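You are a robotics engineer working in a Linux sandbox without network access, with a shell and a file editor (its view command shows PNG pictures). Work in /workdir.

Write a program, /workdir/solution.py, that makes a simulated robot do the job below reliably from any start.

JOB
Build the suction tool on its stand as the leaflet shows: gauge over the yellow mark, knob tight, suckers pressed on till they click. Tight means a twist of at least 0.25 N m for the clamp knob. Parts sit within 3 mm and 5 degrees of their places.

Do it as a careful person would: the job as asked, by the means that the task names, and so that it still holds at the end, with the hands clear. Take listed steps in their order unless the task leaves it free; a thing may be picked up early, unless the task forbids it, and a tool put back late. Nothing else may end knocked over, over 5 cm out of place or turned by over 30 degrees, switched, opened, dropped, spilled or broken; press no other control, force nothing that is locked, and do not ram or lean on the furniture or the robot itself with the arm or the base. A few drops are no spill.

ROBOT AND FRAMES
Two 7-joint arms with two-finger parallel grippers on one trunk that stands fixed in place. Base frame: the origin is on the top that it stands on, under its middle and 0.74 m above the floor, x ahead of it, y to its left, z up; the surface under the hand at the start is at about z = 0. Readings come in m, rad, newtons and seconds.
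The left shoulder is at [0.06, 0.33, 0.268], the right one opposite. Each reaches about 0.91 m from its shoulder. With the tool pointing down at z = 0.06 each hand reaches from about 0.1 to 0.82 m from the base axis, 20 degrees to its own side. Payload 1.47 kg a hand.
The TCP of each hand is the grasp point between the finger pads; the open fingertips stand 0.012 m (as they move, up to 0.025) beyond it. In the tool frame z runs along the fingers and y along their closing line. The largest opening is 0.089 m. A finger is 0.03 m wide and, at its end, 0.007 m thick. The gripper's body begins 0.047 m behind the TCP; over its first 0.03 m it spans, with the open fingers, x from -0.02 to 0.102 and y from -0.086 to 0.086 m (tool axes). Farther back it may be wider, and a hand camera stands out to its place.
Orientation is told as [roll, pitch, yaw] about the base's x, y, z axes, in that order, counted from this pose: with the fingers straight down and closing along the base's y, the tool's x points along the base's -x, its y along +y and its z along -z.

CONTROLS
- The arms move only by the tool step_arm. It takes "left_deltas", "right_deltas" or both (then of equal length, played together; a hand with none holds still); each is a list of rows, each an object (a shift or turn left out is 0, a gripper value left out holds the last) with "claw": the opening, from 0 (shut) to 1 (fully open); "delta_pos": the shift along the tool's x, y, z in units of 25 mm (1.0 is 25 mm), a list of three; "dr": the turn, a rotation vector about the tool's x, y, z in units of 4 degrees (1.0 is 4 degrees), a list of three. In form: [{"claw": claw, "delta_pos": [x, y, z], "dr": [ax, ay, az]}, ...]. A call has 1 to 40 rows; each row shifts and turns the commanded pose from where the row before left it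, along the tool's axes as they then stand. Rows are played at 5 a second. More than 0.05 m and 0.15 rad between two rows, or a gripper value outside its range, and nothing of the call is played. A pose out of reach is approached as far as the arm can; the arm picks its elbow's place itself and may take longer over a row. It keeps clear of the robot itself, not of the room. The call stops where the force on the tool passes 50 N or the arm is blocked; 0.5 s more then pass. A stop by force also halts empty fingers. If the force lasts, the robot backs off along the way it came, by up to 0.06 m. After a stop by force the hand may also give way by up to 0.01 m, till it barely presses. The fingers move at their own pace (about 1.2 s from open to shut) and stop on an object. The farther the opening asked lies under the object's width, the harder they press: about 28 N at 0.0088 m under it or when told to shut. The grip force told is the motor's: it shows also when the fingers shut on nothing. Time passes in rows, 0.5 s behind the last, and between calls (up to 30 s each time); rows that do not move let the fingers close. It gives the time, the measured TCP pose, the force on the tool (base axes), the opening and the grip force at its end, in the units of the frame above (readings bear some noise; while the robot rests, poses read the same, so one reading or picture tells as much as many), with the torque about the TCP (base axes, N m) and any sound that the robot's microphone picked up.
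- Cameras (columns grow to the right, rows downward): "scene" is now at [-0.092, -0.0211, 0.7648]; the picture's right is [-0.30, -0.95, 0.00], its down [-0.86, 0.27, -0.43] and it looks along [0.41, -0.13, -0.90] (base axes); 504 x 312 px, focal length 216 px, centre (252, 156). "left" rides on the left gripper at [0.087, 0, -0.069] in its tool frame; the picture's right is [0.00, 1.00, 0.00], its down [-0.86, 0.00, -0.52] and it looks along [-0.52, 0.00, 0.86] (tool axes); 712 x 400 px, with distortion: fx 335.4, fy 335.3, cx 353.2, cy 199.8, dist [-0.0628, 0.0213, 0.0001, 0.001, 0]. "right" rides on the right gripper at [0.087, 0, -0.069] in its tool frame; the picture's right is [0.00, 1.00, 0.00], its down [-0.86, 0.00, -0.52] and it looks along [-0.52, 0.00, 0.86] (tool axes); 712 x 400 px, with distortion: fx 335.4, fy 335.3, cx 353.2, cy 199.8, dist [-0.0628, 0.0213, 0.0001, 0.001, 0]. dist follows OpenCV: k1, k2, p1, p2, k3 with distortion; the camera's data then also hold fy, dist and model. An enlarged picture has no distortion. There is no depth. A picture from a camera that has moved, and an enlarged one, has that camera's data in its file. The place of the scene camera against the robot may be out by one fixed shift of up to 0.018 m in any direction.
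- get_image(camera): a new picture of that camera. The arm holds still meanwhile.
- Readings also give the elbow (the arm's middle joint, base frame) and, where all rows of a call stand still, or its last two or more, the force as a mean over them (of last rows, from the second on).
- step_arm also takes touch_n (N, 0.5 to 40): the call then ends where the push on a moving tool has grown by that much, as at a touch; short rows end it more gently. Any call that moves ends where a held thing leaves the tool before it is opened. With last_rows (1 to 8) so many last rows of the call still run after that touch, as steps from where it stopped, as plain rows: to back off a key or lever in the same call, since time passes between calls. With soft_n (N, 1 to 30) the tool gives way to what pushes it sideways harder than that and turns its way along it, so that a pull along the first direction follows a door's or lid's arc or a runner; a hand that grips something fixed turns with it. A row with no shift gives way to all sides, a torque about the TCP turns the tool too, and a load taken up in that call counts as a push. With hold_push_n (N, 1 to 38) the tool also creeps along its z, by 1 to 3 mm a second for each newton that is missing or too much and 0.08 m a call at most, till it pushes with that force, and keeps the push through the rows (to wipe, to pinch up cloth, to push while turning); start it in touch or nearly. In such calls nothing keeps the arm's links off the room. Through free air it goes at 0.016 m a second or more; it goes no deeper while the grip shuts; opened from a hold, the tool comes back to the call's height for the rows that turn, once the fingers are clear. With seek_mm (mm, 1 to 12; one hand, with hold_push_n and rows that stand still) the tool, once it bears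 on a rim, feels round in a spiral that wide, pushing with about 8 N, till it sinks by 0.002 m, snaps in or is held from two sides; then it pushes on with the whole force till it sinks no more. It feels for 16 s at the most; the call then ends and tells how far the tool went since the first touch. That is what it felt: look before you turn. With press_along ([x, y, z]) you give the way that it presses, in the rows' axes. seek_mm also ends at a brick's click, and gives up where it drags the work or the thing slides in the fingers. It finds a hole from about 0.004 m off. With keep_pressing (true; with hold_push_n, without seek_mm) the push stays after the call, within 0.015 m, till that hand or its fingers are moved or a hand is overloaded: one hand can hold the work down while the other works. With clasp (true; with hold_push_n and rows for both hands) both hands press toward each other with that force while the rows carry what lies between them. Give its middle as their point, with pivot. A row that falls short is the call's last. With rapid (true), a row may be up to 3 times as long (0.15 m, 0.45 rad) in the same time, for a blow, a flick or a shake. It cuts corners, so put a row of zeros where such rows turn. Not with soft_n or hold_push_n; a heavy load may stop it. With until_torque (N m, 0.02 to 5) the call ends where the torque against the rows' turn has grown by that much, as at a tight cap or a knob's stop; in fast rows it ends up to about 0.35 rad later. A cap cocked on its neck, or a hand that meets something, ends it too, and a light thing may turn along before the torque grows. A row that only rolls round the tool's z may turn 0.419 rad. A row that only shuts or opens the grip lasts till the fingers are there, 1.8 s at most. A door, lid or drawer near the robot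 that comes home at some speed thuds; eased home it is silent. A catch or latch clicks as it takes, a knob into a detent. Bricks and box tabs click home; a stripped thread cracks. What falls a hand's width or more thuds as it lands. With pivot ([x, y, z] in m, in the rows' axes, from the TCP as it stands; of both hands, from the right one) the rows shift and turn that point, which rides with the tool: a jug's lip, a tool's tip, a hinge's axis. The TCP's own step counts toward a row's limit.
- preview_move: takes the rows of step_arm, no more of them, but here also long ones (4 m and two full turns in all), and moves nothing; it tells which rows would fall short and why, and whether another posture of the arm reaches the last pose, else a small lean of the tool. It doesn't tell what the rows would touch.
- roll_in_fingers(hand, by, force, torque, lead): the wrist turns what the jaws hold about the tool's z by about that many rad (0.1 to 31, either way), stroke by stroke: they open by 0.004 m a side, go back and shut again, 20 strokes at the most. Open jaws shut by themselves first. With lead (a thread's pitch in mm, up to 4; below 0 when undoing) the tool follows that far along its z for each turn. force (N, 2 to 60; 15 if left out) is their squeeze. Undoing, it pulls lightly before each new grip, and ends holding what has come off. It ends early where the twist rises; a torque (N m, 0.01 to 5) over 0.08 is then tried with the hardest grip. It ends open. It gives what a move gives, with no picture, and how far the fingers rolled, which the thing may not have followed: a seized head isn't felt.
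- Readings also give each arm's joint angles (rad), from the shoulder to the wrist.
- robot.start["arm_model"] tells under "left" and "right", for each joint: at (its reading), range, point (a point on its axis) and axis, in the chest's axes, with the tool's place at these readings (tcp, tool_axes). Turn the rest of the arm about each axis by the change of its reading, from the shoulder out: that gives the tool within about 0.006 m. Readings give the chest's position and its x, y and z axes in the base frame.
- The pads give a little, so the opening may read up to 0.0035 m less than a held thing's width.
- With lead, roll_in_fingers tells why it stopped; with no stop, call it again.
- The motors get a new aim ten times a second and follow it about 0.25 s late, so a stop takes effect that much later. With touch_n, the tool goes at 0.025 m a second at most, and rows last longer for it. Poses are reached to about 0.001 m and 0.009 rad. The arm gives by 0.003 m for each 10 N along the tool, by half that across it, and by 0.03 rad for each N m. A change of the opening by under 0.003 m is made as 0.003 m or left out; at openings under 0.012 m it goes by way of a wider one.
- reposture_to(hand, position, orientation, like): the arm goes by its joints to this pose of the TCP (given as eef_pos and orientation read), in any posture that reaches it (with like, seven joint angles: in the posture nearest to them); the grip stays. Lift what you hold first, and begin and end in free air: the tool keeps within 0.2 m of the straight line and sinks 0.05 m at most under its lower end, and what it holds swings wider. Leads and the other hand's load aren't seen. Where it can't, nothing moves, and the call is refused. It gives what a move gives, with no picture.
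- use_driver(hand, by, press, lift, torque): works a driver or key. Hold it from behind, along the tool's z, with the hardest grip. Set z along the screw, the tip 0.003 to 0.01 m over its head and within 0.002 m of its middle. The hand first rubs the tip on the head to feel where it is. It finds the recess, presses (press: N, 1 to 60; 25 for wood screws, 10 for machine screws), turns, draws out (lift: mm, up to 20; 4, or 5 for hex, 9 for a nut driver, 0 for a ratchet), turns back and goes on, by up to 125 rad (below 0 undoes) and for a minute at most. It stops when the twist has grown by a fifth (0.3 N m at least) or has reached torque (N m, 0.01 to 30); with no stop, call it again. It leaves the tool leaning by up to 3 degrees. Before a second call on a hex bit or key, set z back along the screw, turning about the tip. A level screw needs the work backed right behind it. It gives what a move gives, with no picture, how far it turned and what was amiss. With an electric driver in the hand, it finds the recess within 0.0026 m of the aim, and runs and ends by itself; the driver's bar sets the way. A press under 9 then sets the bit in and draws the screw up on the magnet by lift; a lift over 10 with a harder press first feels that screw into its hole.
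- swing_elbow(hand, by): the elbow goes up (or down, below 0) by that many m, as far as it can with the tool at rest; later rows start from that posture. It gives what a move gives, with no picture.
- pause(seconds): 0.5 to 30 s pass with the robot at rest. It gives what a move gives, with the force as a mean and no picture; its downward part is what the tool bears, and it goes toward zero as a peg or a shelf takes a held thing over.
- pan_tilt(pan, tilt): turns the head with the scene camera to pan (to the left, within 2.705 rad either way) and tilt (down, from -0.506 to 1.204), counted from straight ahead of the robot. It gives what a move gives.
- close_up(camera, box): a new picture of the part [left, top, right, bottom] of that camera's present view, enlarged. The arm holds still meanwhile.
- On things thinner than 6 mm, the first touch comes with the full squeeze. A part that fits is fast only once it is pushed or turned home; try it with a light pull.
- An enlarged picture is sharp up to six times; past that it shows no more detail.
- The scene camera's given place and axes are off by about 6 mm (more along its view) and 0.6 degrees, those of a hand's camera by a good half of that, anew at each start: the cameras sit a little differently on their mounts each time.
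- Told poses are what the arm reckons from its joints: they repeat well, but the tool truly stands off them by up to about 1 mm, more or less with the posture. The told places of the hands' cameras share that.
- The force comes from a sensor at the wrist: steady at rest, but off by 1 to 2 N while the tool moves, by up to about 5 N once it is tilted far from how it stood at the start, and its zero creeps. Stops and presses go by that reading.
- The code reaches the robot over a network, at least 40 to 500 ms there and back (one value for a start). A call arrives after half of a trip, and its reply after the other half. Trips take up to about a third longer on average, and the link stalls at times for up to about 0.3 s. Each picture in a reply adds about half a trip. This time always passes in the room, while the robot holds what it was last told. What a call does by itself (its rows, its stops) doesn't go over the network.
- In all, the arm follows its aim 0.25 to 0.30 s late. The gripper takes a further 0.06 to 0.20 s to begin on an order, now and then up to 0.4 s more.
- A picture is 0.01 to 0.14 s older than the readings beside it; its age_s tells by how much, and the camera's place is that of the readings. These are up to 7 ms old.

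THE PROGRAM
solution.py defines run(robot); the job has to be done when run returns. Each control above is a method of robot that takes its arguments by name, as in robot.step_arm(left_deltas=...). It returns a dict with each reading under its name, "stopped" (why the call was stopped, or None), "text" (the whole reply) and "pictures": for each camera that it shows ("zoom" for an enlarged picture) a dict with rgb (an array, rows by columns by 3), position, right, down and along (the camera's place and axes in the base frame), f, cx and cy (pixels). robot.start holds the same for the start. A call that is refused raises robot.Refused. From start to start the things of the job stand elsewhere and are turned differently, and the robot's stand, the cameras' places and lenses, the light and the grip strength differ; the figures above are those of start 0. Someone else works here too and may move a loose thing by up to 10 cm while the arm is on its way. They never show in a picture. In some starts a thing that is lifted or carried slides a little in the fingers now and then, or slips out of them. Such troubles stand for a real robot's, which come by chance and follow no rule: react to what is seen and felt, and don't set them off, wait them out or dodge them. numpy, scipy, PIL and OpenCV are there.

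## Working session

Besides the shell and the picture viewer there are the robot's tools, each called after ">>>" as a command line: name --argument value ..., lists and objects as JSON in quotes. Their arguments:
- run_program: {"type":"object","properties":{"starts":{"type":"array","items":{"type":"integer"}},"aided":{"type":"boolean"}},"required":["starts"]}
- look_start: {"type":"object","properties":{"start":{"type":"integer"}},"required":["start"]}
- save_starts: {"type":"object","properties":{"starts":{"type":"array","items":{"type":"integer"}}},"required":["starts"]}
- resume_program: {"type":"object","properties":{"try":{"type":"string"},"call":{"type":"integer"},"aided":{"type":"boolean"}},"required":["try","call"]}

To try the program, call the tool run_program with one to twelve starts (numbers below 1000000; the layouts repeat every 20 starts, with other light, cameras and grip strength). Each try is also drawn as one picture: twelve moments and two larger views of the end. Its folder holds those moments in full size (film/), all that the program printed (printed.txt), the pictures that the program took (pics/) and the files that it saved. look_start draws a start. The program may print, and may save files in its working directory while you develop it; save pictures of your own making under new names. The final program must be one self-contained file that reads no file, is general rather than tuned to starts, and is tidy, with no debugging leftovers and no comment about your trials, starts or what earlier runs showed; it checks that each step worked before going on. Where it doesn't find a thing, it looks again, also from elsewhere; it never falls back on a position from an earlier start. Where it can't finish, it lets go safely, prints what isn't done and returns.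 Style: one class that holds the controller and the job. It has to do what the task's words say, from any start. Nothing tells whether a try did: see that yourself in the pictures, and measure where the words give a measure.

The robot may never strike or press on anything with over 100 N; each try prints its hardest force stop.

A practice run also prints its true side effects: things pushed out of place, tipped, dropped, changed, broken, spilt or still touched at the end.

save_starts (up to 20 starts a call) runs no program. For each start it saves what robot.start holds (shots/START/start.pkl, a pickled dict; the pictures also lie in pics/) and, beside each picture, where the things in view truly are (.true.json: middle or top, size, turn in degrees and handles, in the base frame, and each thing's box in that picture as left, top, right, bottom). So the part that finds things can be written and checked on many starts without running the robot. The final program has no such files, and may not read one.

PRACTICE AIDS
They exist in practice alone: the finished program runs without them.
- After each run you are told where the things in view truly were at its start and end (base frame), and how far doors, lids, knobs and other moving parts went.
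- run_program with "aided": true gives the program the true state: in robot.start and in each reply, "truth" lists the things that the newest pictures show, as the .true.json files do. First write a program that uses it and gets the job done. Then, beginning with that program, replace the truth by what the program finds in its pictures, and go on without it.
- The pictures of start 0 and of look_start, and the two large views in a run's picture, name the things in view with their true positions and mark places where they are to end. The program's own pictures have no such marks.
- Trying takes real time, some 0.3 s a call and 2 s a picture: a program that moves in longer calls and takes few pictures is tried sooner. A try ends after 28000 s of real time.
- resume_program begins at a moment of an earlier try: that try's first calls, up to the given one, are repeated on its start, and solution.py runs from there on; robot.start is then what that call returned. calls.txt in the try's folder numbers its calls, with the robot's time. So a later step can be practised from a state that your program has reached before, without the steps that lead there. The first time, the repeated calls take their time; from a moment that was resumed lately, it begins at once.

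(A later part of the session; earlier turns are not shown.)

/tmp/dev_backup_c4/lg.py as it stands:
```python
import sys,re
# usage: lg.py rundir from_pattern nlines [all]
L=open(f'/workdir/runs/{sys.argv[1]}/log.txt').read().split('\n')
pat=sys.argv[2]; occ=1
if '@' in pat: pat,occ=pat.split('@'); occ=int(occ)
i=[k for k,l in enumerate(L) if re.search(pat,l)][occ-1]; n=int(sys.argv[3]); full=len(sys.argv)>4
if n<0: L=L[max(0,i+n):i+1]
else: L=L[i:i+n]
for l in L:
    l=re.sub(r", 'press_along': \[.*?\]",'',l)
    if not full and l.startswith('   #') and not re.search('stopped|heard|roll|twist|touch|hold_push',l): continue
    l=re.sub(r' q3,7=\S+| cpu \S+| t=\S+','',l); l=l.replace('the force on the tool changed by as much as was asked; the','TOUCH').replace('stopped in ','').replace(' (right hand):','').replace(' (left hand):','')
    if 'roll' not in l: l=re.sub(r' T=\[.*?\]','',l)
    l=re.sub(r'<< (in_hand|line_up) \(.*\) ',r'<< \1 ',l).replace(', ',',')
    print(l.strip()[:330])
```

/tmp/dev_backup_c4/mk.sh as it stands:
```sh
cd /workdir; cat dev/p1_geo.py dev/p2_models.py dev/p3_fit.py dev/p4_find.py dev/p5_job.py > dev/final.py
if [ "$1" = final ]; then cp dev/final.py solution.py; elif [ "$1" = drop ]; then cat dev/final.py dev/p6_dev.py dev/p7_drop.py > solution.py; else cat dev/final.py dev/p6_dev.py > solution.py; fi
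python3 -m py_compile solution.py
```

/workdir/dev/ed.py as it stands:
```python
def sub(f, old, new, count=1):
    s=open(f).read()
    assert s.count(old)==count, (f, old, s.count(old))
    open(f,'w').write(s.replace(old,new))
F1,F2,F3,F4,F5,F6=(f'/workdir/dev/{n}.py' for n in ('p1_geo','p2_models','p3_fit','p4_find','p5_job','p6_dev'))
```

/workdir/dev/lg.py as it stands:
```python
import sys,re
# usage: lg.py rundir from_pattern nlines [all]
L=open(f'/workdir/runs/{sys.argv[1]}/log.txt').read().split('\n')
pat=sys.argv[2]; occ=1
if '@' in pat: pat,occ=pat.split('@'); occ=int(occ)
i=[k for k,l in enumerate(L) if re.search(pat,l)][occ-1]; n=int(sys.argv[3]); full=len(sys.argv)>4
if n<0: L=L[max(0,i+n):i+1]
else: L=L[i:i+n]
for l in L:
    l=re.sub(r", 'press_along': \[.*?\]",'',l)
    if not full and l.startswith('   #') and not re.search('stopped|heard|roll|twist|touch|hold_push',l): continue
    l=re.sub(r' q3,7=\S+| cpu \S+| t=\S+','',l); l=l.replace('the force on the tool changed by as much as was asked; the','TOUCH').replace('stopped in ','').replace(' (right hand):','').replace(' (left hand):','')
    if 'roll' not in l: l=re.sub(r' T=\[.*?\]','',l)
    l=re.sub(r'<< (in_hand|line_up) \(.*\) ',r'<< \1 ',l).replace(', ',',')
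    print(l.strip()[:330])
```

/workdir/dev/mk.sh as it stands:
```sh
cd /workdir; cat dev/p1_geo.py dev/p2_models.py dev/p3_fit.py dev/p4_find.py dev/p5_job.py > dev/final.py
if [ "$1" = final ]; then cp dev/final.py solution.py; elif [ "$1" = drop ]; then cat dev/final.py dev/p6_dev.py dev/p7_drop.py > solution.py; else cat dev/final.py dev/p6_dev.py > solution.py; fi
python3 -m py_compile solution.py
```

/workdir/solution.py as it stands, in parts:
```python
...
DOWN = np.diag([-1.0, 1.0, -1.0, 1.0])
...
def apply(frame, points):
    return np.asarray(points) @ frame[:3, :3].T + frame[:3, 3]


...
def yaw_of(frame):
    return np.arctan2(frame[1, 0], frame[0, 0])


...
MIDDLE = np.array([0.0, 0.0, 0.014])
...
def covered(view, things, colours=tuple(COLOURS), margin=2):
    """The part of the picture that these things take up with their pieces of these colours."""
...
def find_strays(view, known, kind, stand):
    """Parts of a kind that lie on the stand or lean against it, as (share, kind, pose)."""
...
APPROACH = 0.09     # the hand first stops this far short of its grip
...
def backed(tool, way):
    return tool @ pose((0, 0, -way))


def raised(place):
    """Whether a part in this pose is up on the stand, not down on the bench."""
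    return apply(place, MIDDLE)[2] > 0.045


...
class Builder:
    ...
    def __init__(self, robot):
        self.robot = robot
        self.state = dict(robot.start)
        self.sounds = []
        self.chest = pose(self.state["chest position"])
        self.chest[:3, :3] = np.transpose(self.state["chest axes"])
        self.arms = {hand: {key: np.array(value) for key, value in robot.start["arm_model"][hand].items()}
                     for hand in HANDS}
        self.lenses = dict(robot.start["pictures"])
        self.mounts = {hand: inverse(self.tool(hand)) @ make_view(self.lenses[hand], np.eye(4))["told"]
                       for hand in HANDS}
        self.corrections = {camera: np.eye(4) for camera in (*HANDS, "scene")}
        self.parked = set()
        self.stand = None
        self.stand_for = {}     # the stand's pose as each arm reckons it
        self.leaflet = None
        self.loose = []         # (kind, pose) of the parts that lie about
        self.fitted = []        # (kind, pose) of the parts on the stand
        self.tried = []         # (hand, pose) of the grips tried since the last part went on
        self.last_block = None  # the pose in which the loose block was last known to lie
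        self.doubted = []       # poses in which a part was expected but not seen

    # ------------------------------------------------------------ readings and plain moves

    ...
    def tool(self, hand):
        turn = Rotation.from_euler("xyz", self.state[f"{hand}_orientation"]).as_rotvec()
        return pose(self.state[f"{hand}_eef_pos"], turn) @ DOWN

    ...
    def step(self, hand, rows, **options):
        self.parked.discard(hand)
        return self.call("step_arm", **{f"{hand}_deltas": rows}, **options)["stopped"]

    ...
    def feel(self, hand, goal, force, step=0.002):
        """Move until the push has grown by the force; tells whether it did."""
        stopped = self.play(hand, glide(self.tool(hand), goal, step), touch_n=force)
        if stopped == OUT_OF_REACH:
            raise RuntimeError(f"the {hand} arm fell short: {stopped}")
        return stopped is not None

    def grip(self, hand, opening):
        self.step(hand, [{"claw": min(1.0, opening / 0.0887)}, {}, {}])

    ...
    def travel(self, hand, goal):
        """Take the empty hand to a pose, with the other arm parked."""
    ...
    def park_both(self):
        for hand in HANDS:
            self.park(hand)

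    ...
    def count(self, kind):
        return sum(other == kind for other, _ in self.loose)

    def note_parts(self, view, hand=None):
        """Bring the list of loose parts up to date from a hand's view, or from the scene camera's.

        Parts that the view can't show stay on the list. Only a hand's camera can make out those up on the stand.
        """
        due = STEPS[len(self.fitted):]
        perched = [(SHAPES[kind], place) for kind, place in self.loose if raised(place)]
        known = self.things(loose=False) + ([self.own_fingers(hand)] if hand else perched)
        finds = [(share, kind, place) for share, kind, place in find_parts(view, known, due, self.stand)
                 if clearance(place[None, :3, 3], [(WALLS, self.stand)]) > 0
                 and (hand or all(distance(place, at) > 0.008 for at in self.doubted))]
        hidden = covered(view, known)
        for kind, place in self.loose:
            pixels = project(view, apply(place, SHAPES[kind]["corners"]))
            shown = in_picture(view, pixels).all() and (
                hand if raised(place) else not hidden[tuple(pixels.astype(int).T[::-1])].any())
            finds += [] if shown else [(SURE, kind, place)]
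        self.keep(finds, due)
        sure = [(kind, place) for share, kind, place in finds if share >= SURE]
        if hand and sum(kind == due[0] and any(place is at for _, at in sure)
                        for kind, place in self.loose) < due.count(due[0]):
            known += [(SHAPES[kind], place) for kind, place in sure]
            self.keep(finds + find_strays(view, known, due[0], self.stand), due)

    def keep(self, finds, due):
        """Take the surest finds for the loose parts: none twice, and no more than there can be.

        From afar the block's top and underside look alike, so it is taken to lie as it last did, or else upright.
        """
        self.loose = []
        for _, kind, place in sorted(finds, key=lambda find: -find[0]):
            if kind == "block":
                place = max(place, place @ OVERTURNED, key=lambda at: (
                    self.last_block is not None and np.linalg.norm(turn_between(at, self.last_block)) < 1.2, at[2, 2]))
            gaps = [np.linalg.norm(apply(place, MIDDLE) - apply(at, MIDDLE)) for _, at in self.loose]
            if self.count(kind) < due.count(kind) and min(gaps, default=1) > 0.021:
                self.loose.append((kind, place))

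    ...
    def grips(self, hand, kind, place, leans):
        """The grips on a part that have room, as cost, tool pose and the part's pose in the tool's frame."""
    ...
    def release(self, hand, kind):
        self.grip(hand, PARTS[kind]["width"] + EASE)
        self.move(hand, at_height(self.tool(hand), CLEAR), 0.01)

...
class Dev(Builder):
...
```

>>> run_program --starts '[46,52,53,54,55,56,57,58,59,66,60,61]' --aided true

```text
start 46: the program ran to its end; ended at 852 s after 377 calls; force stops 0; side effects: none; picture: runs/031_start46/film.png
truly, at the start (base frame, m): ejector block middle [0.217, 0.309, 0.012], turned 162.0 degrees; suction frame middle [0.46, 0.502, 0.012], turned 168.0 degrees; clamp knob middle [0.419, 0.128, 0.011], turned -81.0 degrees; bellows sucker middle [0.19, 0.22, 0.015], turned 129.0 degrees; bellows sucker middle [0.403, 0.359, 0.015], turned -83.0 degrees; bellows sucker middle [0.423, 0.276, 0.015], turned 110.0 degrees; bellows sucker middle [0.238, -0.097, 0.015], turned 174.0 degrees; leaflet middle [0.566, 0.2, 0.133], turned -90.0 degrees
truly, at the end (base frame, m): ejector block middle [0.344, 0.2, 0.062], turned -90.0 degrees; suction frame middle [0.34, 0.2, 0.086], turned 90.0 degrees; clamp knob middle [0.34, 0.2, 0.095], turned -86.0 degrees; bellows sucker middle [0.306, 0.259, 0.103], turned 85.0 degrees; bellows sucker middle [0.374, 0.141, 0.103], turned -174.0 degrees; bellows sucker middle [0.374, 0.259, 0.103], turned 126.0 degrees; bellows sucker middle [0.306, 0.141, 0.103], turned 117.0 degrees
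The suction tool is built.

start 52: the program ran to its end; ended at 795 s after 337 calls; force stops 0; side effects: none; picture: runs/031_start52/film.png
truly, at the start (base frame, m): ejector block middle [0.195, -0.154, 0.012], turned -129.0 degrees; suction frame middle [0.152, 0.098, 0.012], turned -123.0 degrees; clamp knob middle [0.476, -0.284, 0.011], turned -50.0 degrees; bellows sucker middle [0.594, -0.299, 0.015], turned -140.0 degrees; bellows sucker middle [0.45, -0.169, 0.015], turned -17.0 degrees; bellows sucker middle [0.551, -0.36, 0.015], turned -2.0 degrees; bellows sucker middle [0.365, -0.369, 0.015], turned 0.0 degrees; leaflet middle [0.506, 0.011, 0.133], turned -45.0 degrees
truly, at the end (base frame, m): ejector block middle [0.35, -0.146, 0.062], turned -45.0 degrees; suction frame middle [0.346, -0.148, 0.086], turned 135.0 degrees; clamp knob middle [0.347, -0.148, 0.095], turned -25.0 degrees; bellows sucker middle [0.329, -0.082, 0.103], turned -124.0 degrees; bellows sucker middle [0.412, -0.166, 0.103], turned 11.0 degrees; bellows sucker middle [0.281, -0.13, 0.103], turned 41.0 degrees; bellows sucker middle [0.364, -0.214, 0.103], turned 29.0 degrees
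The suction tool is built.

start 53: the program ran to its end; ended at 1013 s after 406 calls; force stops 0; side effects: none; picture: runs/031_start53/film.png
truly, at the start (base frame, m): ejector block middle [0.224, -0.196, 0.012], turned -141.0 degrees; suction frame middle [0.177, 0.057, 0.012], turned 55.0 degrees; clamp knob middle [0.549, -0.45, 0.011], turned -118.0 degrees; bellows sucker middle [0.462, -0.211, 0.015], turned 68.0 degrees; bellows sucker middle [0.275, -0.118, 0.015], turned 118.0 degrees; bellows sucker middle [0.218, -0.079, 0.015], turned 78.0 degrees; bellows sucker middle [0.516, -0.336, 0.015], turned -19.0 degrees; leaflet middle [0.512, -0.009, 0.133], turned -45.0 degrees
truly, at the end (base frame, m): ejector block middle [0.349, -0.146, 0.062], turned -45.0 degrees; suction frame middle [0.346, -0.148, 0.086], turned -45.0 degrees; clamp knob middle [0.347, -0.148, 0.095], turned -80.0 degrees; bellows sucker middle [0.412, -0.166, 0.103], turned 97.0 degrees; bellows sucker middle [0.28, -0.131, 0.103], turned 87.0 degrees; bellows sucker middle [0.328, -0.083, 0.103], turned 49.0 degrees; bellows sucker middle [0.364, -0.214, 0.103], turned -4.0 degrees
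Setback: a sucker did not click.
The suction tool is built.

start 54: the program ran to its end; ended at 1326 s after 606 calls; force stops 0; side effects: none; picture: runs/031_start54/film.png
truly, at the start (base frame, m): ejector block middle [0.208, -0.189, 0.012], turned 16.0 degrees; suction frame middle [0.251, 0.047, 0.012], turned -29.0 degrees; clamp knob middle [0.469, -0.247, 0.011], turned 70.0 degrees; bellows sucker middle [0.566, -0.216, 0.015], turned 40.0 degrees; bellows sucker middle [0.253, -0.11, 0.015], turned -143.0 degrees; bellows sucker middle [0.356, -0.298, 0.015], turned 176.0 degrees; bellows sucker middle [0.383, -0.395, 0.015], turned 174.0 degrees; leaflet middle [0.546, 0.052, 0.133], turned -45.0 degrees
truly, at the end (base frame, m): ejector block middle [0.385, -0.11, 0.062], turned -45.0 degrees; suction frame middle [0.382, -0.113, 0.086], turned -45.0 degrees; clamp knob middle [0.382, -0.113, 0.095], turned 108.0 degrees; bellows sucker middle [0.448, -0.13, 0.103], turned -177.0 degrees; bellows sucker middle [0.316, -0.095, 0.103], turned -127.0 degrees; bellows sucker middle [0.4, -0.178, 0.103], turned -171.0 degrees; bellows sucker middle [0.364, -0.047, 0.103], turned -169.0 degrees
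Setback: the part is not between the fingers.
Setback: the part is not between the fingers.
Setback: the part is not between the fingers.
Setback: the part is not between the fingers.
Setback: the part is not between the fingers.
The suction tool is built.

start 55: the program ran to its end; ended at 1873 s after 671 calls; force stops 0; side effects: none; picture: runs/031_start55/film.png
truly, at the start (base frame, m): ejector block middle [0.189, -0.038, 0.012], turned 171.0 degrees; suction frame middle [0.181, 0.15, 0.012], turned 170.0 degrees; clamp knob middle [0.109, -0.237, 0.011], turned 111.0 degrees; bellows sucker middle [0.367, -0.071, 0.015], turned 58.0 degrees; bellows sucker middle [0.141, -0.158, 0.015], turned -90.0 degrees; bellows sucker middle [0.275, -0.257, 0.015], turned 24.0 degrees; bellows sucker middle [0.381, -0.288, 0.015], turned 101.0 degrees; leaflet middle [0.517, -0.139, 0.133], turned -88.0 degrees
truly, at the end (base frame, m): ejector block middle [0.294, -0.15, 0.062], turned -90.0 degrees; suction frame middle [0.29, -0.15, 0.086], turned 90.0 degrees; clamp knob middle [0.29, -0.15, 0.095], turned 143.0 degrees; bellows sucker middle [0.324, -0.091, 0.103], turned 59.0 degrees; bellows sucker middle [0.256, -0.209, 0.103], turned -26.0 degrees; bellows sucker middle [0.324, -0.209, 0.103], turned 55.0 degrees; bellows sucker middle [0.256, -0.091, 0.103], turned 108.0 degrees
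Setback: the part is not between the fingers.
Setback: the part is not between the fingers.
Setback: the sucker is not where it was seen.
Setback: the sucker is not where it was seen.
Setback: the sucker is not where it was seen.
Setback: the sucker is not where it was seen.
Setback: the sucker lies too close to something for this grip.
Setback: the sucker is not where it was seen.
The suction tool is built.

start 56: the program ran to its end; ended at 834 s after 355 calls; force stops 0; side effects: none; picture: runs/031_start56/film.png
truly, at the start (base frame, m): ejector block middle [0.205, -0.127, 0.012], turned -179.0 degrees; suction frame middle [0.276, 0.055, 0.012], turned -37.0 degrees; clamp knob middle [0.438, -0.282, 0.011], turned -54.0 degrees; bellows sucker middle [0.39, -0.232, 0.015], turned -66.0 degrees; bellows sucker middle [0.416, -0.018, 0.015], turned -50.0 degrees; bellows sucker middle [0.552, -0.252, 0.015], turned 134.0 degrees; bellows sucker middle [0.491, -0.175, 0.015], turned 15.0 degrees; leaflet middle [0.541, 0.047, 0.133], turned -45.0 degrees
truly, at the end (base frame, m): ejector block middle [0.385, -0.111, 0.062], turned -45.0 degrees; suction frame middle [0.382, -0.113, 0.086], turned -45.0 degrees; clamp knob middle [0.382, -0.113, 0.095], turned -14.0 degrees; bellows sucker middle [0.399, -0.179, 0.103], turned -36.0 degrees; bellows sucker middle [0.364, -0.047, 0.103], turned -34.0 degrees; bellows sucker middle [0.316, -0.095, 0.103], turned -180.0 degrees; bellows sucker middle [0.448, -0.131, 0.103], turned 60.0 degrees
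Setback: the sucker is not where it was seen.
The suction tool is built.

start 57: the program ran to its end; ended at 885 s after 369 calls; force stops 0; side effects: none; picture: runs/031_start57/film.png
truly, at the start (base frame, m): ejector block middle [0.405, -0.194, 0.012], turned -129.0 degrees; suction frame middle [0.156, 0.021, 0.012], turned 148.0 degrees; clamp knob middle [0.297, -0.012, 0.011], turned 11.0 degrees; bellows sucker middle [0.497, -0.216, 0.015], turned -163.0 degrees; bellows sucker middle [0.329, -0.339, 0.015], turned 52.0 degrees; bellows sucker middle [0.395, -0.285, 0.015], turned -78.0 degrees; bellows sucker middle [0.602, -0.236, 0.015], turned -154.0 degrees; leaflet middle [0.471, 0.047, 0.133], turned -45.0 degrees
truly, at the end (base frame, m): ejector block middle [0.314, -0.11, 0.062], turned -45.0 degrees; suction frame middle [0.311, -0.113, 0.086], turned 135.0 degrees; clamp knob middle [0.311, -0.113, 0.095], turned -65.0 degrees; bellows sucker middle [0.377, -0.131, 0.103], turned -148.0 degrees; bellows sucker middle [0.245, -0.095, 0.103], turned 97.0 degrees; bellows sucker middle [0.329, -0.179, 0.103], turned -47.0 degrees; bellows sucker middle [0.293, -0.047, 0.103], turned -91.0 degrees
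The suction tool is built.

start 58: the program ran to its end; ended at 1281 s after 527 calls; force stops 0; side effects: none; picture: runs/031_start58/film.png
truly, at the start (base frame, m): ejector block middle [0.13, -0.187, 0.012], turned 154.0 degrees; suction frame middle [0.145, 0.101, 0.012], turned 101.0 degrees; clamp knob middle [0.415, -0.248, 0.011], turned 28.0 degrees; bellows sucker middle [0.352, -0.309, 0.015], turned 54.0 degrees; bellows sucker middle [0.4, -0.345, 0.015], turned -64.0 degrees; bellows sucker middle [0.636, -0.327, 0.015], turned 153.0 degrees; bellows sucker middle [0.601, -0.259, 0.015], turned -49.0 degrees; leaflet middle [0.485, 0.038, 0.133], turned -46.0 degrees
truly, at the end (base frame, m): ejector block middle [0.35, -0.146, 0.062], turned -46.0 degrees; suction frame middle [0.347, -0.148, 0.086], turned -45.0 degrees; clamp knob middle [0.347, -0.148, 0.095], turned 67.0 degrees; bellows sucker middle [0.281, -0.13, 0.103], turned -6.0 degrees; bellows sucker middle [0.364, -0.214, 0.103], turned -19.0 degrees; bellows sucker middle [0.329, -0.082, 0.103], turned -163.0 degrees; bellows sucker middle [0.412, -0.166, 0.103], turned 38.0 degrees
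Setback: the part is not between the fingers.
Setback: the sucker is not where it was seen.
Setback: the sucker lies too close to something for this grip.
The suction tool is built.

start 59: the program ran to its end; ended at 821 s after 334 calls; force stops 0; side effects: none; picture: runs/031_start59/film.png
truly, at the start (base frame, m): ejector block middle [0.301, -0.339, 0.012], turned -17.0 degrees; suction frame middle [0.29, -0.052, 0.012], turned -41.0 degrees; clamp knob middle [0.714, -0.328, 0.011], turned -130.0 degrees; bellows sucker middle [0.371, -0.433, 0.015], turned -1.0 degrees; bellows sucker middle [0.243, -0.221, 0.015], turned 122.0 degrees; bellows sucker middle [0.575, -0.299, 0.015], turned -136.0 degrees; bellows sucker middle [0.567, -0.459, 0.015], turned 177.0 degrees; leaflet middle [0.541, -0.024, 0.133], turned -45.0 degrees
truly, at the end (base frame, m): ejector block middle [0.385, -0.181, 0.062], turned -45.0 degrees; suction frame middle [0.382, -0.184, 0.086], turned -45.0 degrees; clamp knob middle [0.382, -0.184, 0.095], turned -121.0 degrees; bellows sucker middle [0.399, -0.249, 0.103], turned 28.0 degrees; bellows sucker middle [0.365, -0.118, 0.103], turned 93.0 degrees; bellows sucker middle [0.448, -0.202, 0.103], turned -121.0 degrees; bellows sucker middle [0.316, -0.166, 0.103], turned -138.0 degrees
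The suction tool is built.

start 66: the program ran to its end; ended at 975 s after 384 calls; force stops 0; side effects: none; picture: runs/031_start66/film.png
truly, at the start (base frame, m): ejector block middle [0.217, 0.309, 0.012], turned 162.0 degrees; suction frame middle [0.46, 0.502, 0.012], turned 168.0 degrees; clamp knob middle [0.419, 0.128, 0.011], turned -81.0 degrees; bellows sucker middle [0.19, 0.22, 0.015], turned 129.0 degrees; bellows sucker middle [0.403, 0.359, 0.015], turned -83.0 degrees; bellows sucker middle [0.423, 0.276, 0.015], turned 110.0 degrees; bellows sucker middle [0.238, -0.097, 0.015], turned 174.0 degrees; leaflet middle [0.566, 0.2, 0.133], turned -90.0 degrees
truly, at the end (base frame, m): ejector block middle [0.344, 0.2, 0.062], turned -90.0 degrees; suction frame middle [0.34, 0.2, 0.086], turned 90.0 degrees; clamp knob middle [0.34, 0.2, 0.095], turned -81.0 degrees; bellows sucker middle [0.306, 0.259, 0.103], turned 156.0 degrees; bellows sucker middle [0.374, 0.141, 0.103], turned -52.0 degrees; bellows sucker middle [0.374, 0.259, 0.103], turned 125.0 degrees; bellows sucker middle [0.306, 0.141, 0.103], turned -157.0 degrees
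The suction tool is built.

start 60: the program ran to its end; ended at 943 s after 401 calls; force stops 0; side effects: none; picture: runs/031_start60/film.png
truly, at the start (base frame, m): ejector block middle [0.226, -0.112, 0.012], turned 176.0 degrees; suction frame middle [0.227, 0.183, 0.012], turned 71.0 degrees; clamp knob middle [0.221, -0.012, 0.011], turned -170.0 degrees; bellows sucker middle [0.129, -0.191, 0.015], turned 158.0 degrees; bellows sucker middle [0.354, -0.205, 0.015], turned -139.0 degrees; bellows sucker middle [0.197, -0.349, 0.015], turned -138.0 degrees; bellows sucker middle [0.24, -0.228, 0.015], turned 93.0 degrees; leaflet middle [0.56, -0.112, 0.133], turned -86.0 degrees
truly, at the end (base frame, m): ejector block middle [0.344, -0.1, 0.062], turned -90.0 degrees; suction frame middle [0.34, -0.1, 0.086], turned 90.0 degrees; clamp knob middle [0.34, -0.1, 0.095], turned -92.0 degrees; bellows sucker middle [0.306, -0.159, 0.103], turned -66.0 degrees; bellows sucker middle [0.374, -0.159, 0.103], turned -108.0 degrees; bellows sucker middle [0.374, -0.041, 0.103], turned -76.0 degrees; bellows sucker middle [0.306, -0.041, 0.103], turned 110.0 degrees
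The suction tool is built.

start 61: the program ran to its end; ended at 740 s after 328 calls; force stops 0; side effects: none; picture: runs/031_start61/film.png
truly, at the start (base frame, m): ejector block middle [0.217, -0.048, 0.012], turned -73.0 degrees; suction frame middle [0.12, 0.143, 0.012], turned -48.0 degrees; clamp knob middle [0.434, -0.191, 0.011], turned -152.0 degrees; bellows sucker middle [0.24, -0.132, 0.015], turned -44.0 degrees; bellows sucker middle [0.488, -0.137, 0.015], turned -150.0 degrees; bellows sucker middle [0.21, -0.183, 0.015], turned 172.0 degrees; bellows sucker middle [0.514, -0.247, 0.015], turned 10.0 degrees; leaflet middle [0.5, 0.064, 0.133], turned -40.0 degrees
truly, at the end (base frame, m): ejector block middle [0.35, -0.075, 0.062], turned -45.0 degrees; suction frame middle [0.347, -0.078, 0.086], turned -45.0 degrees; clamp knob middle [0.347, -0.078, 0.095], turned -126.0 degrees; bellows sucker middle [0.281, -0.06, 0.103], turned -13.0 degrees; bellows sucker middle [0.413, -0.095, 0.103], turned -117.0 degrees; bellows sucker middle [0.329, -0.012, 0.103], turned -97.0 degrees; bellows sucker middle [0.364, -0.143, 0.103], turned 24.0 degrees
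The suction tool is built.
```

```bash
cd /workdir; cp dev/p[1-7]_*.py backup/; python3 dev/st.py 031_start5[3458] | tr -d '\n' | sed 's/031_/\n/g; s/  */ /g'; echo; python3 dev/lg.py 031_start53 "did not click" -34 | cut -c1-200; grep -h "preview" runs/031_*/log.txt | grep -v "every row" | cut -c1-200 | head -5
```

```text
start53 l-bl | t76 r-fr | t100 r-kn | t127 S121 t121 R19 R15 R2! r-su 0218/16.0 | t131 S124 t124 P143 <snap> P142 r-su 0211/15.3 | t131 S124 t124 <snap> P142 r-su 0218/15.4 | t131 S124 t124 P143 <snap> P142 r-su 0218/15.2 DOWN l-su 0218/15.5 | t124 P143 P143 P143 P143 !!a sucker did not click r-su 0289/27.8 | t130 S124 t124 P143 <snap> P142
start54 l-bl | t81 l-fr !!the part is not between the fingers r-fr | t106 S100 t100 r-kn | t121 R18 R15 R3! r-su 0216/13.2 | t130 S124 t124 P143 <snap> P142 r-su 0216/13.6 !!the part is not between the fingers r-su 0216/12.9 !!the part is not between the fingers l-su 0216/13.0 | t131 S124 t124 <snap> P141 r-su 0216/13.4 DOWN r-su 0216/13.7 DOWN r-su 0221/12.7 | t128 S122 t122 P143 <snap> P142 r-su 0212/12.4 DOWN r-su 0216/12.7 DOWN r-su 0212/13.1 !!the part is not between the fingers r-su 0212/13.3 !!the part is not between the fingers r-su 0212/12.8 DOWN r-su 0216/12.7 DOWN r-su 0216/13.4 | t125 P143 <snap> P142
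start55 r-bl | t76~ r-fr | t100 r-kn DOWN l-kn | t121 R19 R15 R2! r-su 0221/16.5 !!the part is not between the fingers l-su 0221/15.6 !!the part is not between the fingers r-su 0221/16.0 | t131 S124 t124 P143 <snap> P141 l-su !!the sucker is not where it was seen r-su !!the sucker is not where it was seen l-su 0223/15.7 | t125 <snap> P142 r-su !!the sucker is not where it was seen r-su 0212/16.0 DOWN l-su !!the sucker is not where it was seen r-su 0223/17.5 DOWN l-su !!the sucker lies too close to something for this g r-su 0221/15.6 DOWN l-su 0221/16.1 | t132 S125 t125 <snap> P142 l-su !!the sucker is not where it was seen l-su 0216/17.1 DOWN l-su 0221/15.6 DOWN r-su 0221/15.8 | t124 P143 <snap> P142
start58 r-bl DOWN r-bl | t96 S75 t74 r-fr | t99 r-kn | t122 R18 R15 R3! r-su 0211/15.8 | t130 S123 t123 P143 P142 <snap> P141 r-su 0211/15.3 !!the part is not between the fingers <thud> r-su 0216/15.7 | t129 S123 t123 <snap> P141 r-su 0216/15.7 | t131 S125 t125 P143 <snap> P142 r-su !!the sucker is not where it was seen PUSH PUSH r-su 0211/17.3 DOWN r-su !!the sucker lies too close to something for this g r-su 0216/15.9 DOWN r-su 0211/17.4 | t124 P143 <snap> P141
<< carry [280.6 -131.3 88.0 0.0 0.0 45.3]
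>> insert (left,sucker)
fit squashed pic334 [280.5 -131.5 108.0 0.5 0.0 45.1] d=[-0.1,-0.3,0.9] share 0.53
fit squashed pic334 [280.5 -131.5 108.0 0.5 0.0 45.1] d=[-0.5,-0.7,0.9] share 0.53
<< in_hand ERR [0.6,0.4,0.5] tilt 0.5 true tilt 0
fit frame pic335 [346.2 -149.0 74.5 0.0 0.0 44.8] d=[-0.3,-0.3,0.5] share 0.76
<< line_up
#339 step l n=9 {'touch_n': 5} [281.1 -130.6 124.2 -0.1 0.0 44.8] F=[0.1,0.2,0.7] w=0.0292/27.9 row 9 TOUCH c
<< insert ([0.6 -0.1 34.7 -179.5 0.1 -180.0],[280.5 -131.1 88.5 0.0 0.0 45.1])
>> press_home (left,[280.5 -131.1 88.5 0.0 0.0 45.1])
#344 step l n=35 {'touch_n': 24} [281.1 -131.7 142.7 -0.1 0.0 44.8] F=[-0.3,0.8,1.5] w=0.0/22.1 row 19 TOUCH
#348 step l n=35 {'touch_n': 33} [280.9 -132.1 142.8 -0.4 -0.2 44.9] F=[-0.3,0.3,2.2] w=0.0/20.6 row 24 TOUCH
#353 step l n=36 {'touch_n': 40} [281.8 -132.9 142.6 -0.3 -0.4 44.9] F=[-0.2,0.2,2.0] w=0.0/20.8 row 29 TOUCH
#357 step l n=36 {'touch_n': 40} [281.4 -132.5 142.8 0.0 0.0 44.9] F=[0.4,0.3,1.7] w=0.0/22.3 row 27 TOUCH
<< press_home False
!! work_on a sucker did not click
```

```bash
cd /workdir && grep -nE "note_parts|^!! work|next_move|heard|left the tool|<< set_down" runs/031_start54/log.txt | sed -E 's/ F=.* w=/ w=/; s/ q3,7=\S+//; s/ cpu.*//' | grep -v snap | cut -c1-210 | tail -42
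```

```text
236:<< note_parts  pic182 None su(559,-214,0) su(256,-109,0) su(378,-386,0) su(353,-292,0)
238:<< next_move (right,[353.3 -291.9 34.7 180.0 0.0 -0.0],[0.0 0.0 34.7 -180.0 0.0 -180.0],([400.2 -178.7 88.0 0.0 0.0 -164.8])) 
297:<< note_parts  pic227 None su(559,-214,0) su(256,-108,0) su(379,-387,0)
299:<< next_move (right,[559.0 -213.7 34.7 180.0 0.0 15.0],[0.0 0.0 34.7 180.0 0.0 180.0],([448.0 -130.4 88.0 0.0 0.0 -149.8])) 
322:   #243 step r t=595.7 n=8  [508.8 -160.2 62.9 0.1 -0.4 -149.6] w=0.0163/0.1 stopped in row 8 (right hand): the held thing left the tool; the commanded pose is now the
325:!! work_on the part is not between the fingers
332:<< note_parts  pic248 right su(524,-143,84) su(383,-396,0) su(256,-108,0)
337:<< next_move (right,[383.2 -396.4 34.7 180.0 0.0 -15.0],[-0.0 -0.0 34.7 180.0 0.0 180.0],([364.3 -47.3 88.0 0.0 0.0 -134.8])) 
360:   #267 step r t=644.7 n=37  [304.8 -196.8 57.6 0.5 0.1 -134.6] w=0.0156/0.0 stopped in row 21 (right hand): the held thing left the tool; the commanded pose is now th
363:!! work_on the part is not between the fingers
370:<< note_parts  pic272 right su(282,-228,180) su(253,-110,0) su(524,-143,84)
375:<< next_move (left,[252.9 -110.1 34.7 -180.0 0.0 -135.1],[0.0 0.0 34.7 180.0 0.0 180.0],([316.4 -95.6 88.0 0.0 0.0 60.2])) 
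430:<< note_parts  pic316 None su(283,-224,180) su(524,-143,84) ODD sucker[0.51, -0.145, 0.014] tilt 84 ODD sucker[0.282, -0.227, 0.015] tilt 180
432:<< next_move (right,[506.2 -146.5 30.6 180.0 -0.9 12.4],[17.9 0.0 18.8 180.0 -83.1 180.0],([534.3 -248.2 12.1 0.0 84.0 -105.0])) 
461:<< set_down  
464:<< note_parts  pic336 right su(536,-248,84) su(283,-224,180) ODD sucker[0.51, -0.145, 0.014] tilt 84 ODD sucker[0.282, -0.227, 0.015] tilt 180
469:<< next_move (right,[527.2 -278.7 27.7 180.0 -56.3 74.5],[4.6 -0.0 35.1 180.0 -27.7 180.0],([505.9 -286.4 0.0 0.0 0.0 -105.0])) 
498:<< set_down  
504:<< note_parts  pic366 None su(283,-223,180) su(498,-280,0) ODD sucker[0.282, -0.227, 0.015] tilt 180
506:<< next_move (right,[497.9 -280.3 34.7 180.0 0.0 0.0],[-0.0 0.0 34.7 -180.0 0.0 -180.0],([448.0 -130.4 88.0 0.0 0.0 -149.8])) 
569:<< note_parts  pic415 None su(283,-223,180) ODD sucker[0.282, -0.227, 0.015] tilt 180
571:<< next_move (right,[288.3 -233.1 29.9 -180.0 41.5 -59.9],[-7.3 0.0 8.5 -0.0 41.5 -0.0],([441.5 -301.3 12.1 0.0 -84.0 45.0])) 
600:<< set_down  
606:<< note_parts  pic442 None su(441,-305,84) ODD sucker[0.437, -0.322, 0.013] tilt 84
608:<< next_move (right,[420.5 -329.6 27.7 180.0 -56.3 50.4],[4.6 0.0 35.1 -180.0 -27.7 -180.0],([406.9 -335.9 0.0 0.0 0.0 -135.0])) 
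637:<< set_down  
643:<< note_parts  pic469 None su(403,-329,0)
645:<< next_move (right,[402.8 -329.4 34.7 180.0 0.0 -0.0],[-0.0 0.0 34.7 180.0 0.0 180.0],([364.3 -47.3 88.0 0.0 0.0 -134.8])) 
668:   #485 step r t=1073.9 n=35  [304.3 -197.0 96.8 0.0 0.3 -134.9] w=0.0161/1.0 stopped in row 19 (right hand): the held thing left the tool; the commanded pose is now th
671:!! work_on the part is not between the fingers
678:<< note_parts  pic490 right su(365,-199,180)
683:<< next_move (right,[365.1 -210.4 29.9 -180.0 41.5 -90.1],[-7.3 -0.0 8.5 -0.0 41.5 0.0],([509.5 -322.5 12.1 -0.0 -84.0 75.0])) 
706:   #508 step r t=1123.9 n=28  [432.5 -270.8 55.2 -0.0 2.6 83.1] w=0.0161/0.0 stopped in row 14 (right hand): the held thing left the tool; the commanded pose is now th
710:!! work_on the part is not between the fingers
717:<< note_parts  pic513 right su(409,-262,180)
722:<< next_move (right,[419.6 -264.8 29.9 180.0 41.5 -15.1],[-7.3 0.0 8.5 -0.0 41.5 -0.0],([509.5 -322.5 12.1 -0.0 -84.0 75.0])) 
751:<< set_down  
757:<< note_parts  pic543 None su(503,-319,84) ODD sucker[0.507, -0.338, 0.013] tilt 84
759:<< next_move (right,[494.0 -349.7 27.7 180.0 -56.3 73.0],[4.6 -0.0 35.1 -180.0 -27.7 -180.0],([481.2 -360.7 0.0 0.0 0.0 -135.0])) 
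788:<< set_down  
794:<< note_parts  pic570 None su(474,-353,0)
796:<< next_move (right,[474.1 -353.1 34.7 180.0 0.0 -0.1],[0.0 0.0 34.7 -180.0 0.0 -180.0],([364.3 -47.3 88.0 0.0 0.0 -134.8])) 
```

```bash
cd /workdir && grep -nE "note_parts|^!! work|next_move|heard|left the tool|<< set_down" runs/031_start55/log.txt | sed -E 's/ F=.* w=/ w=/; s/ q3,7=\S+//; s/ cpu.*//; s/(next_move \(\w+,\[[^]]*\]).*/\1/' | grep -v snap | cut -c1-200 | tail -58
```

```text
97:<< next_move (right,[183.4 148.3 25.4 180.0 0.0 -9.8]
144:<< note_parts  pic120 None kn(109,-236,0) su(366,-72,0) su(143,-158,0) su(379,-287,0) su(274,-256,0)
146:<< next_move (right,[113.7 -229.8 29.6 180.0 27.7 53.0]
175:<< set_down  
181:<< note_parts  pic147 None kn(185,-46,0) su(366,-72,0) su(143,-158,0) su(379,-287,0) su(274,-256,0)
183:<< next_move (left,[185.3 -45.7 29.9 180.0 0.0 -68.9]
238:<< note_parts  pic187 None su(366,-72,0) su(143,-158,0) su(379,-287,0) su(274,-256,0)
240:<< next_move (right,[378.8 -286.7 34.7 180.0 0.0 89.9]
263:   #203 step r t=632.8 n=21  [348.3 -238.3 157.2 0.1 -0.5 -82.3] w=0.0147/2.6 stopped in row 11 (right hand): the held thing left the tool; the commanded pose is now th
266:!! work_on the part is not between the fingers
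273:<< note_parts  pic208 right su(438,-443,180) su(275,-257,0) su(366,-72,0) su(143,-158,0)
278:<< next_move (left,[143.4 -158.3 34.7 180.0 0.0 150.0]
299:   #225 step l t=694.7 n=40  [196.2 -122.0 76.4 -0.4 -0.1 119.9] w=0.0131/0.1 stopped in row 40 (left hand): the held thing left the tool; the commanded pose is now the
302:!! work_on the part is not between the fingers
309:<< note_parts  pic230 left su(220,-136,180) su(367,-70,0) su(438,-443,180) su(275,-257,0)
314:<< next_move (right,[367.0 -69.8 34.7 180.0 0.0 29.9]
376:<< note_parts  pic281 None su(444,-450,84) su(274,-256,0) su(215,-134,0)
378:<< next_move (left,[421.3 -428.4 27.7 180.0 -56.3 -43.5]
390:!! work_on the sucker is not where it was seen
401:<< note_parts  pic301 None su(444,-450,84) su(215,-134,0) su(274,-256,0)
403:<< next_move (right,[423.2 -430.3 29.8 180.0 -42.5 -43.3]
412:!! work_on the sucker is not where it was seen
422:<< note_parts  pic318 None su(274,-256,0) su(215,-134,0)
425:<< note_parts  pic321 right su(437,-442,180) su(274,-256,0) su(219,-135,180)
430:<< next_move (left,[274.1 -255.8 34.7 -180.0 0.0 -90.0]
482:<< note_parts  pic362 None su(444,-450,84) su(215,-134,0)
484:<< next_move (right,[423.2 -430.3 29.8 180.0 -42.5 -43.4]
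493:!! work_on the sucker is not where it was seen
503:<< note_parts  pic379 None su(215,-134,0)
506:<< note_parts  pic382 right su(437,-442,180) su(219,-135,180)
511:<< next_move (right,[439.7 -452.9 29.9 -180.0 41.5 -75.1]
541:<< set_down  
547:<< note_parts  pic413 None su(215,-134,0) su(213,137,72)
549:<< next_move (left,[241.5 139.4 29.7 180.0 43.8 4.1]
566:!! work_on the sucker is not where it was seen
576:<< note_parts  pic435 None su(215,-134,0) su(213,137,72)
578:<< next_move (right,[241.5 139.3 29.7 180.0 43.8 4.0]
616:<< set_down  
622:<< note_parts  pic468 None su(215,-134,0) su(251,55,72)
624:<< next_move (left,[278.7 61.3 29.7 180.0 -43.8 -166.4]
632:!! work_on the sucker lies too close to something for this grip
642:<< note_parts  pic484 None su(215,-134,0) su(251,55,72)
644:<< next_move (right,[275.4 60.3 30.4 180.0 30.0 12.7]
673:<< set_down  
679:<< note_parts  pic511 None su(289,93,0) su(215,-134,0)
681:<< next_move (left,[288.7 92.7 34.7 180.0 0.0 -45.0]
737:<< note_parts  pic553 None su(215,-134,0)
739:<< next_move (left,[206.9 -133.6 32.8 180.0 -27.7 0.1]
748:!! work_on the sucker is not where it was seen
758:<< note_parts  pic569 None 
761:<< note_parts  pic572 left su(220,-136,180)
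766:<< next_move (left,[206.7 -135.6 27.9 180.0 -55.4 0.0]
796:<< set_down  
802:<< note_parts  pic603 None su(217,13,84) ODD sucker[0.224, 0.026, 0.013] tilt 84
804:<< next_move (left,[234.8 39.9 27.7 -180.0 -56.3 -123.1]
833:<< set_down  
839:<< note_parts  pic630 None su(221,59,0)
841:<< next_move (right,[221.5 59.0 34.7 180.0 0.0 59.9]
```

```bash
cd /workdir && python3 - <<'EOF'
exec(open('/workdir/dev/ed.py').read())
sub(F5,'''        hidden = covered(view, known)
        for kind, place in self.loose:
''','''        if not hand:
            finds += [(1.0, kind, place) for kind, place in self.loose if any(place is at for at in self.seen_close)
                      and any(other == kind and apart(place, at) < 0.02 for _, other, at in finds)]
        hidden, earlier = covered(view, known), [place for _, place in self.loose]
        for kind, place in self.loose:
''')
sub(F5,'''            self.keep(finds + find_strays(view, known, due[0], self.stand), due)
''','''            self.keep(finds + find_strays(view, known, due[0], self.stand), due)
        if hand:
            self.seen_close += [place for _, place in self.loose if not any(place is at for at in earlier)]
''')
sub(F5,'''        Parts that the view can't show stay on the list. Only a hand's camera can make out those up on the stand.
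''','''        Parts that the view can't show stay on the list. Only a hand's camera can make out those up on the stand,
        and the poses that it has measured are kept for as long as the scene camera sees a part there.
''')
sub(F5,'''            gaps = [np.linalg.norm(apply(place, MIDDLE) - apply(at, MIDDLE)) for _, at in self.loose]
            if self.count(kind) < due.count(kind) and min(gaps, default=1) > 0.021:
''','''            if self.count(kind) < due.count(kind) and all(apart(place, at) > 0.021 for _, at in self.loose):
''')
sub(F5,'''def raised(place):''','''def apart(place, other):
    """The distance between the middles of parts in these poses."""
    return np.linalg.norm(apply(place, MIDDLE) - apply(other, MIDDLE))


def raised(place):''')
sub(F5,'''        self.doubted = []       # poses in which a part was expected but not seen
''','''        self.doubted = []       # poses in which a part was expected but not seen
        self.seen_close = []    # poses of parts that come from a hand's camera
''')
EOF
cat > dev/p8_torque.py <<'EOF'

# ======== dev: measure the knob's tightness after the build
_build=Dev.build
def _test(self):
    _build(self)
    place=dict(self.fitted)['knob']; self.fitted=[f for f in self.fitted if f[0]!='knob']
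    c,h,g,held=min(((c,h,g,held) for h in self.stand_for for c,g,held in self.grips(h,'knob',place,[0])),key=lambda x:x[0])
    self.travel(h,backed(g,APPROACH)); self.grip(h,.056); self.feel(h,g,6,.004); self.grip(h,0)
    def say(t): print(t,round(np.degrees(yaw_of(self.tool(h)@DOWN)),1),self.state[h+'_wrist_torque'][2])
    say('gripped')
    for k in range(6):
        self.step(h,[{'dr':[0,0,.2]},{},{}]); say('tighter')
        if abs(self.state[h+'_wrist_torque'][2])>.33: break
    for k in range(14):
        self.step(h,[{'dr':[0,0,-.3]},{},{}]); say('looser')
    self.release(h,'knob'); self.park_both()
Dev.build=_test
EOF
sh dev/mk.sh && cat dev/p8_torque.py >> solution.py && python3 -m py_compile solution.py; grep -h "roll" runs/031_start61/log.txt | cut -c1-520
```

```text
   #146 roll r t=345.8 n=0 {'by': 31, 'force': 15, 'torque': 0.42, 'lead': 1.25} [346.4 -77.4 118.1 -0.1 0.0 60.1] F=[-0.2, 0.0, -0.2] T=[0.0, -0.04, 0.01] w=0.0588/0.0 q3,7=0.52,2.742  fingers rolled: 18.326 strokes: 7
   #147 roll r t=409.3 n=0 {'by': 31, 'force': 15, 'torque': 0.42, 'lead': 1.25} [346.6 -77.4 115.0 0.5 0.1 60.0] F=[-0.6, -0.2, 0.1] T=[0.03, -0.09, 0.01] w=0.0588/0.0 q3,7=0.538,2.733  fingers rolled: 15.708 strokes: 6
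   #148 roll r t=444.8 n=0 {'by': 31, 'force': 15, 'torque': 0.42, 'lead': 1.25} [346.5 -77.9 114.8 -0.7 -0.2 -102.4] F=[-0.3, 0.1, -0.3] T=[-0.02, -0.05, 0.01] w=0.0588/0.0 q3,7=0.291,-0.681 the twist at the wrist rose to the torque asked for fingers rolled: 3.613 strokes: 4
```

>>> run_program --starts '[61]' --aided true

```text
start 61: the program ran to its end; ended at 759 s after 351 calls; force stops 0; side effects: none; picture: runs/032_start61/film.png
truly, at the start (base frame, m): ejector block middle [0.217, -0.048, 0.012], turned -73.0 degrees; suction frame middle [0.12, 0.143, 0.012], turned -48.0 degrees; clamp knob middle [0.434, -0.191, 0.011], turned -152.0 degrees; bellows sucker middle [0.24, -0.132, 0.015], turned -44.0 degrees; bellows sucker middle [0.488, -0.137, 0.015], turned -150.0 degrees; bellows sucker middle [0.21, -0.183, 0.015], turned 172.0 degrees; bellows sucker middle [0.514, -0.247, 0.015], turned 10.0 degrees; leaflet middle [0.5, 0.064, 0.133], turned -40.0 degrees
truly, at the end (base frame, m): ejector block middle [0.35, -0.075, 0.062], turned -45.0 degrees; suction frame middle [0.347, -0.078, 0.086], turned -45.0 degrees; clamp knob middle [0.347, -0.078, 0.095], turned -107.0 degrees; bellows sucker middle [0.281, -0.06, 0.103], turned 1.0 degrees; bellows sucker middle [0.413, -0.095, 0.103], turned -116.0 degrees; bellows sucker middle [0.329, -0.012, 0.103], turned -112.0 degrees; bellows sucker middle [0.365, -0.143, 0.103], turned 24.0 degrees
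The suction tool is built.
gripped 128.6 0.02
tighter 128.3 0.08
tighter 127.6 0.36
looser 127.7 -0.37
looser 129.1 -0.05
looser 130.3 0.07
looser 131.7 -0.27
looser 133.1 -0.18
looser 134.1 -0.1
looser 135.4 0.15
looser 136.7 0.0
looser 137.8 0.06
looser 139.1 -0.06
looser 140.3 -0.07
looser 141.4 -0.06
looser 142.7 -0.05
looser 143.6 -0.05
```

```bash
cd /workdir && sh dev/mk.sh final && awk 'length>120{print FILENAME": "FNR": "$0}' dev/p[1-5]_*.py; python3 -m pyflakes solution.py 2>&1 | head; python3 -m pycodestyle --max-line-length=120 solution.py 2>&1 | head -5; python3 - <<'EOF'
import ast,re
s=open('/workdir/solution.py').read()
t=ast.parse(s)
names=[n.name for n in ast.walk(t) if isinstance(n,ast.FunctionDef)]+[x.id for n in t.body if isinstance(n,ast.Assign) for x in n.targets]
print([n for n in names if len(re.findall(r'\b'+n+r'\b',s))<2])
print(len(s.splitlines()))
EOF
```

```text
dev/p2_models.py: 146:     body = [(oblong(50, 104, -46, x=3), oblong(74, 92, -152)), (oblong(26, 40, -81, x=-46), oblong(26, 40, -118, x=-46)),
dev/p2_models.py: 147:             (oblong(36, 28, -65, x=92), oblong(36, 28, -97, x=92)), (oblong(10, 12, -83, x=80), oblong(10, 12, -122, x=36))]
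dev/p5_job.py: 593:                 if raised(goal) and distance(start, foot) + 2 * distance(foot, under) < 2 * distance(start, under) - 0.01
dev/p5_job.py: 674:             choices += [(cost, hand, self.loose, place, first, last) for cost, first, last in self.strokes(hand, slides)]
dev/p5_job.py: 709:         found, share = best_fit(view, model, guesses, reach, others, spread=(5, 5, 1, 0.3, 0.3, spin)) if even else (None, 0)
dev/p5_job.py: 814:         model, base = (SHAPES["frame"], dict(self.fitted)["frame"]) if kind == "sucker" else (STAND, self.stand_for[hand])
python3.13: No module named pyflakes
python3.13: No module named pycodestyle
['run', '__init__']
1633
```

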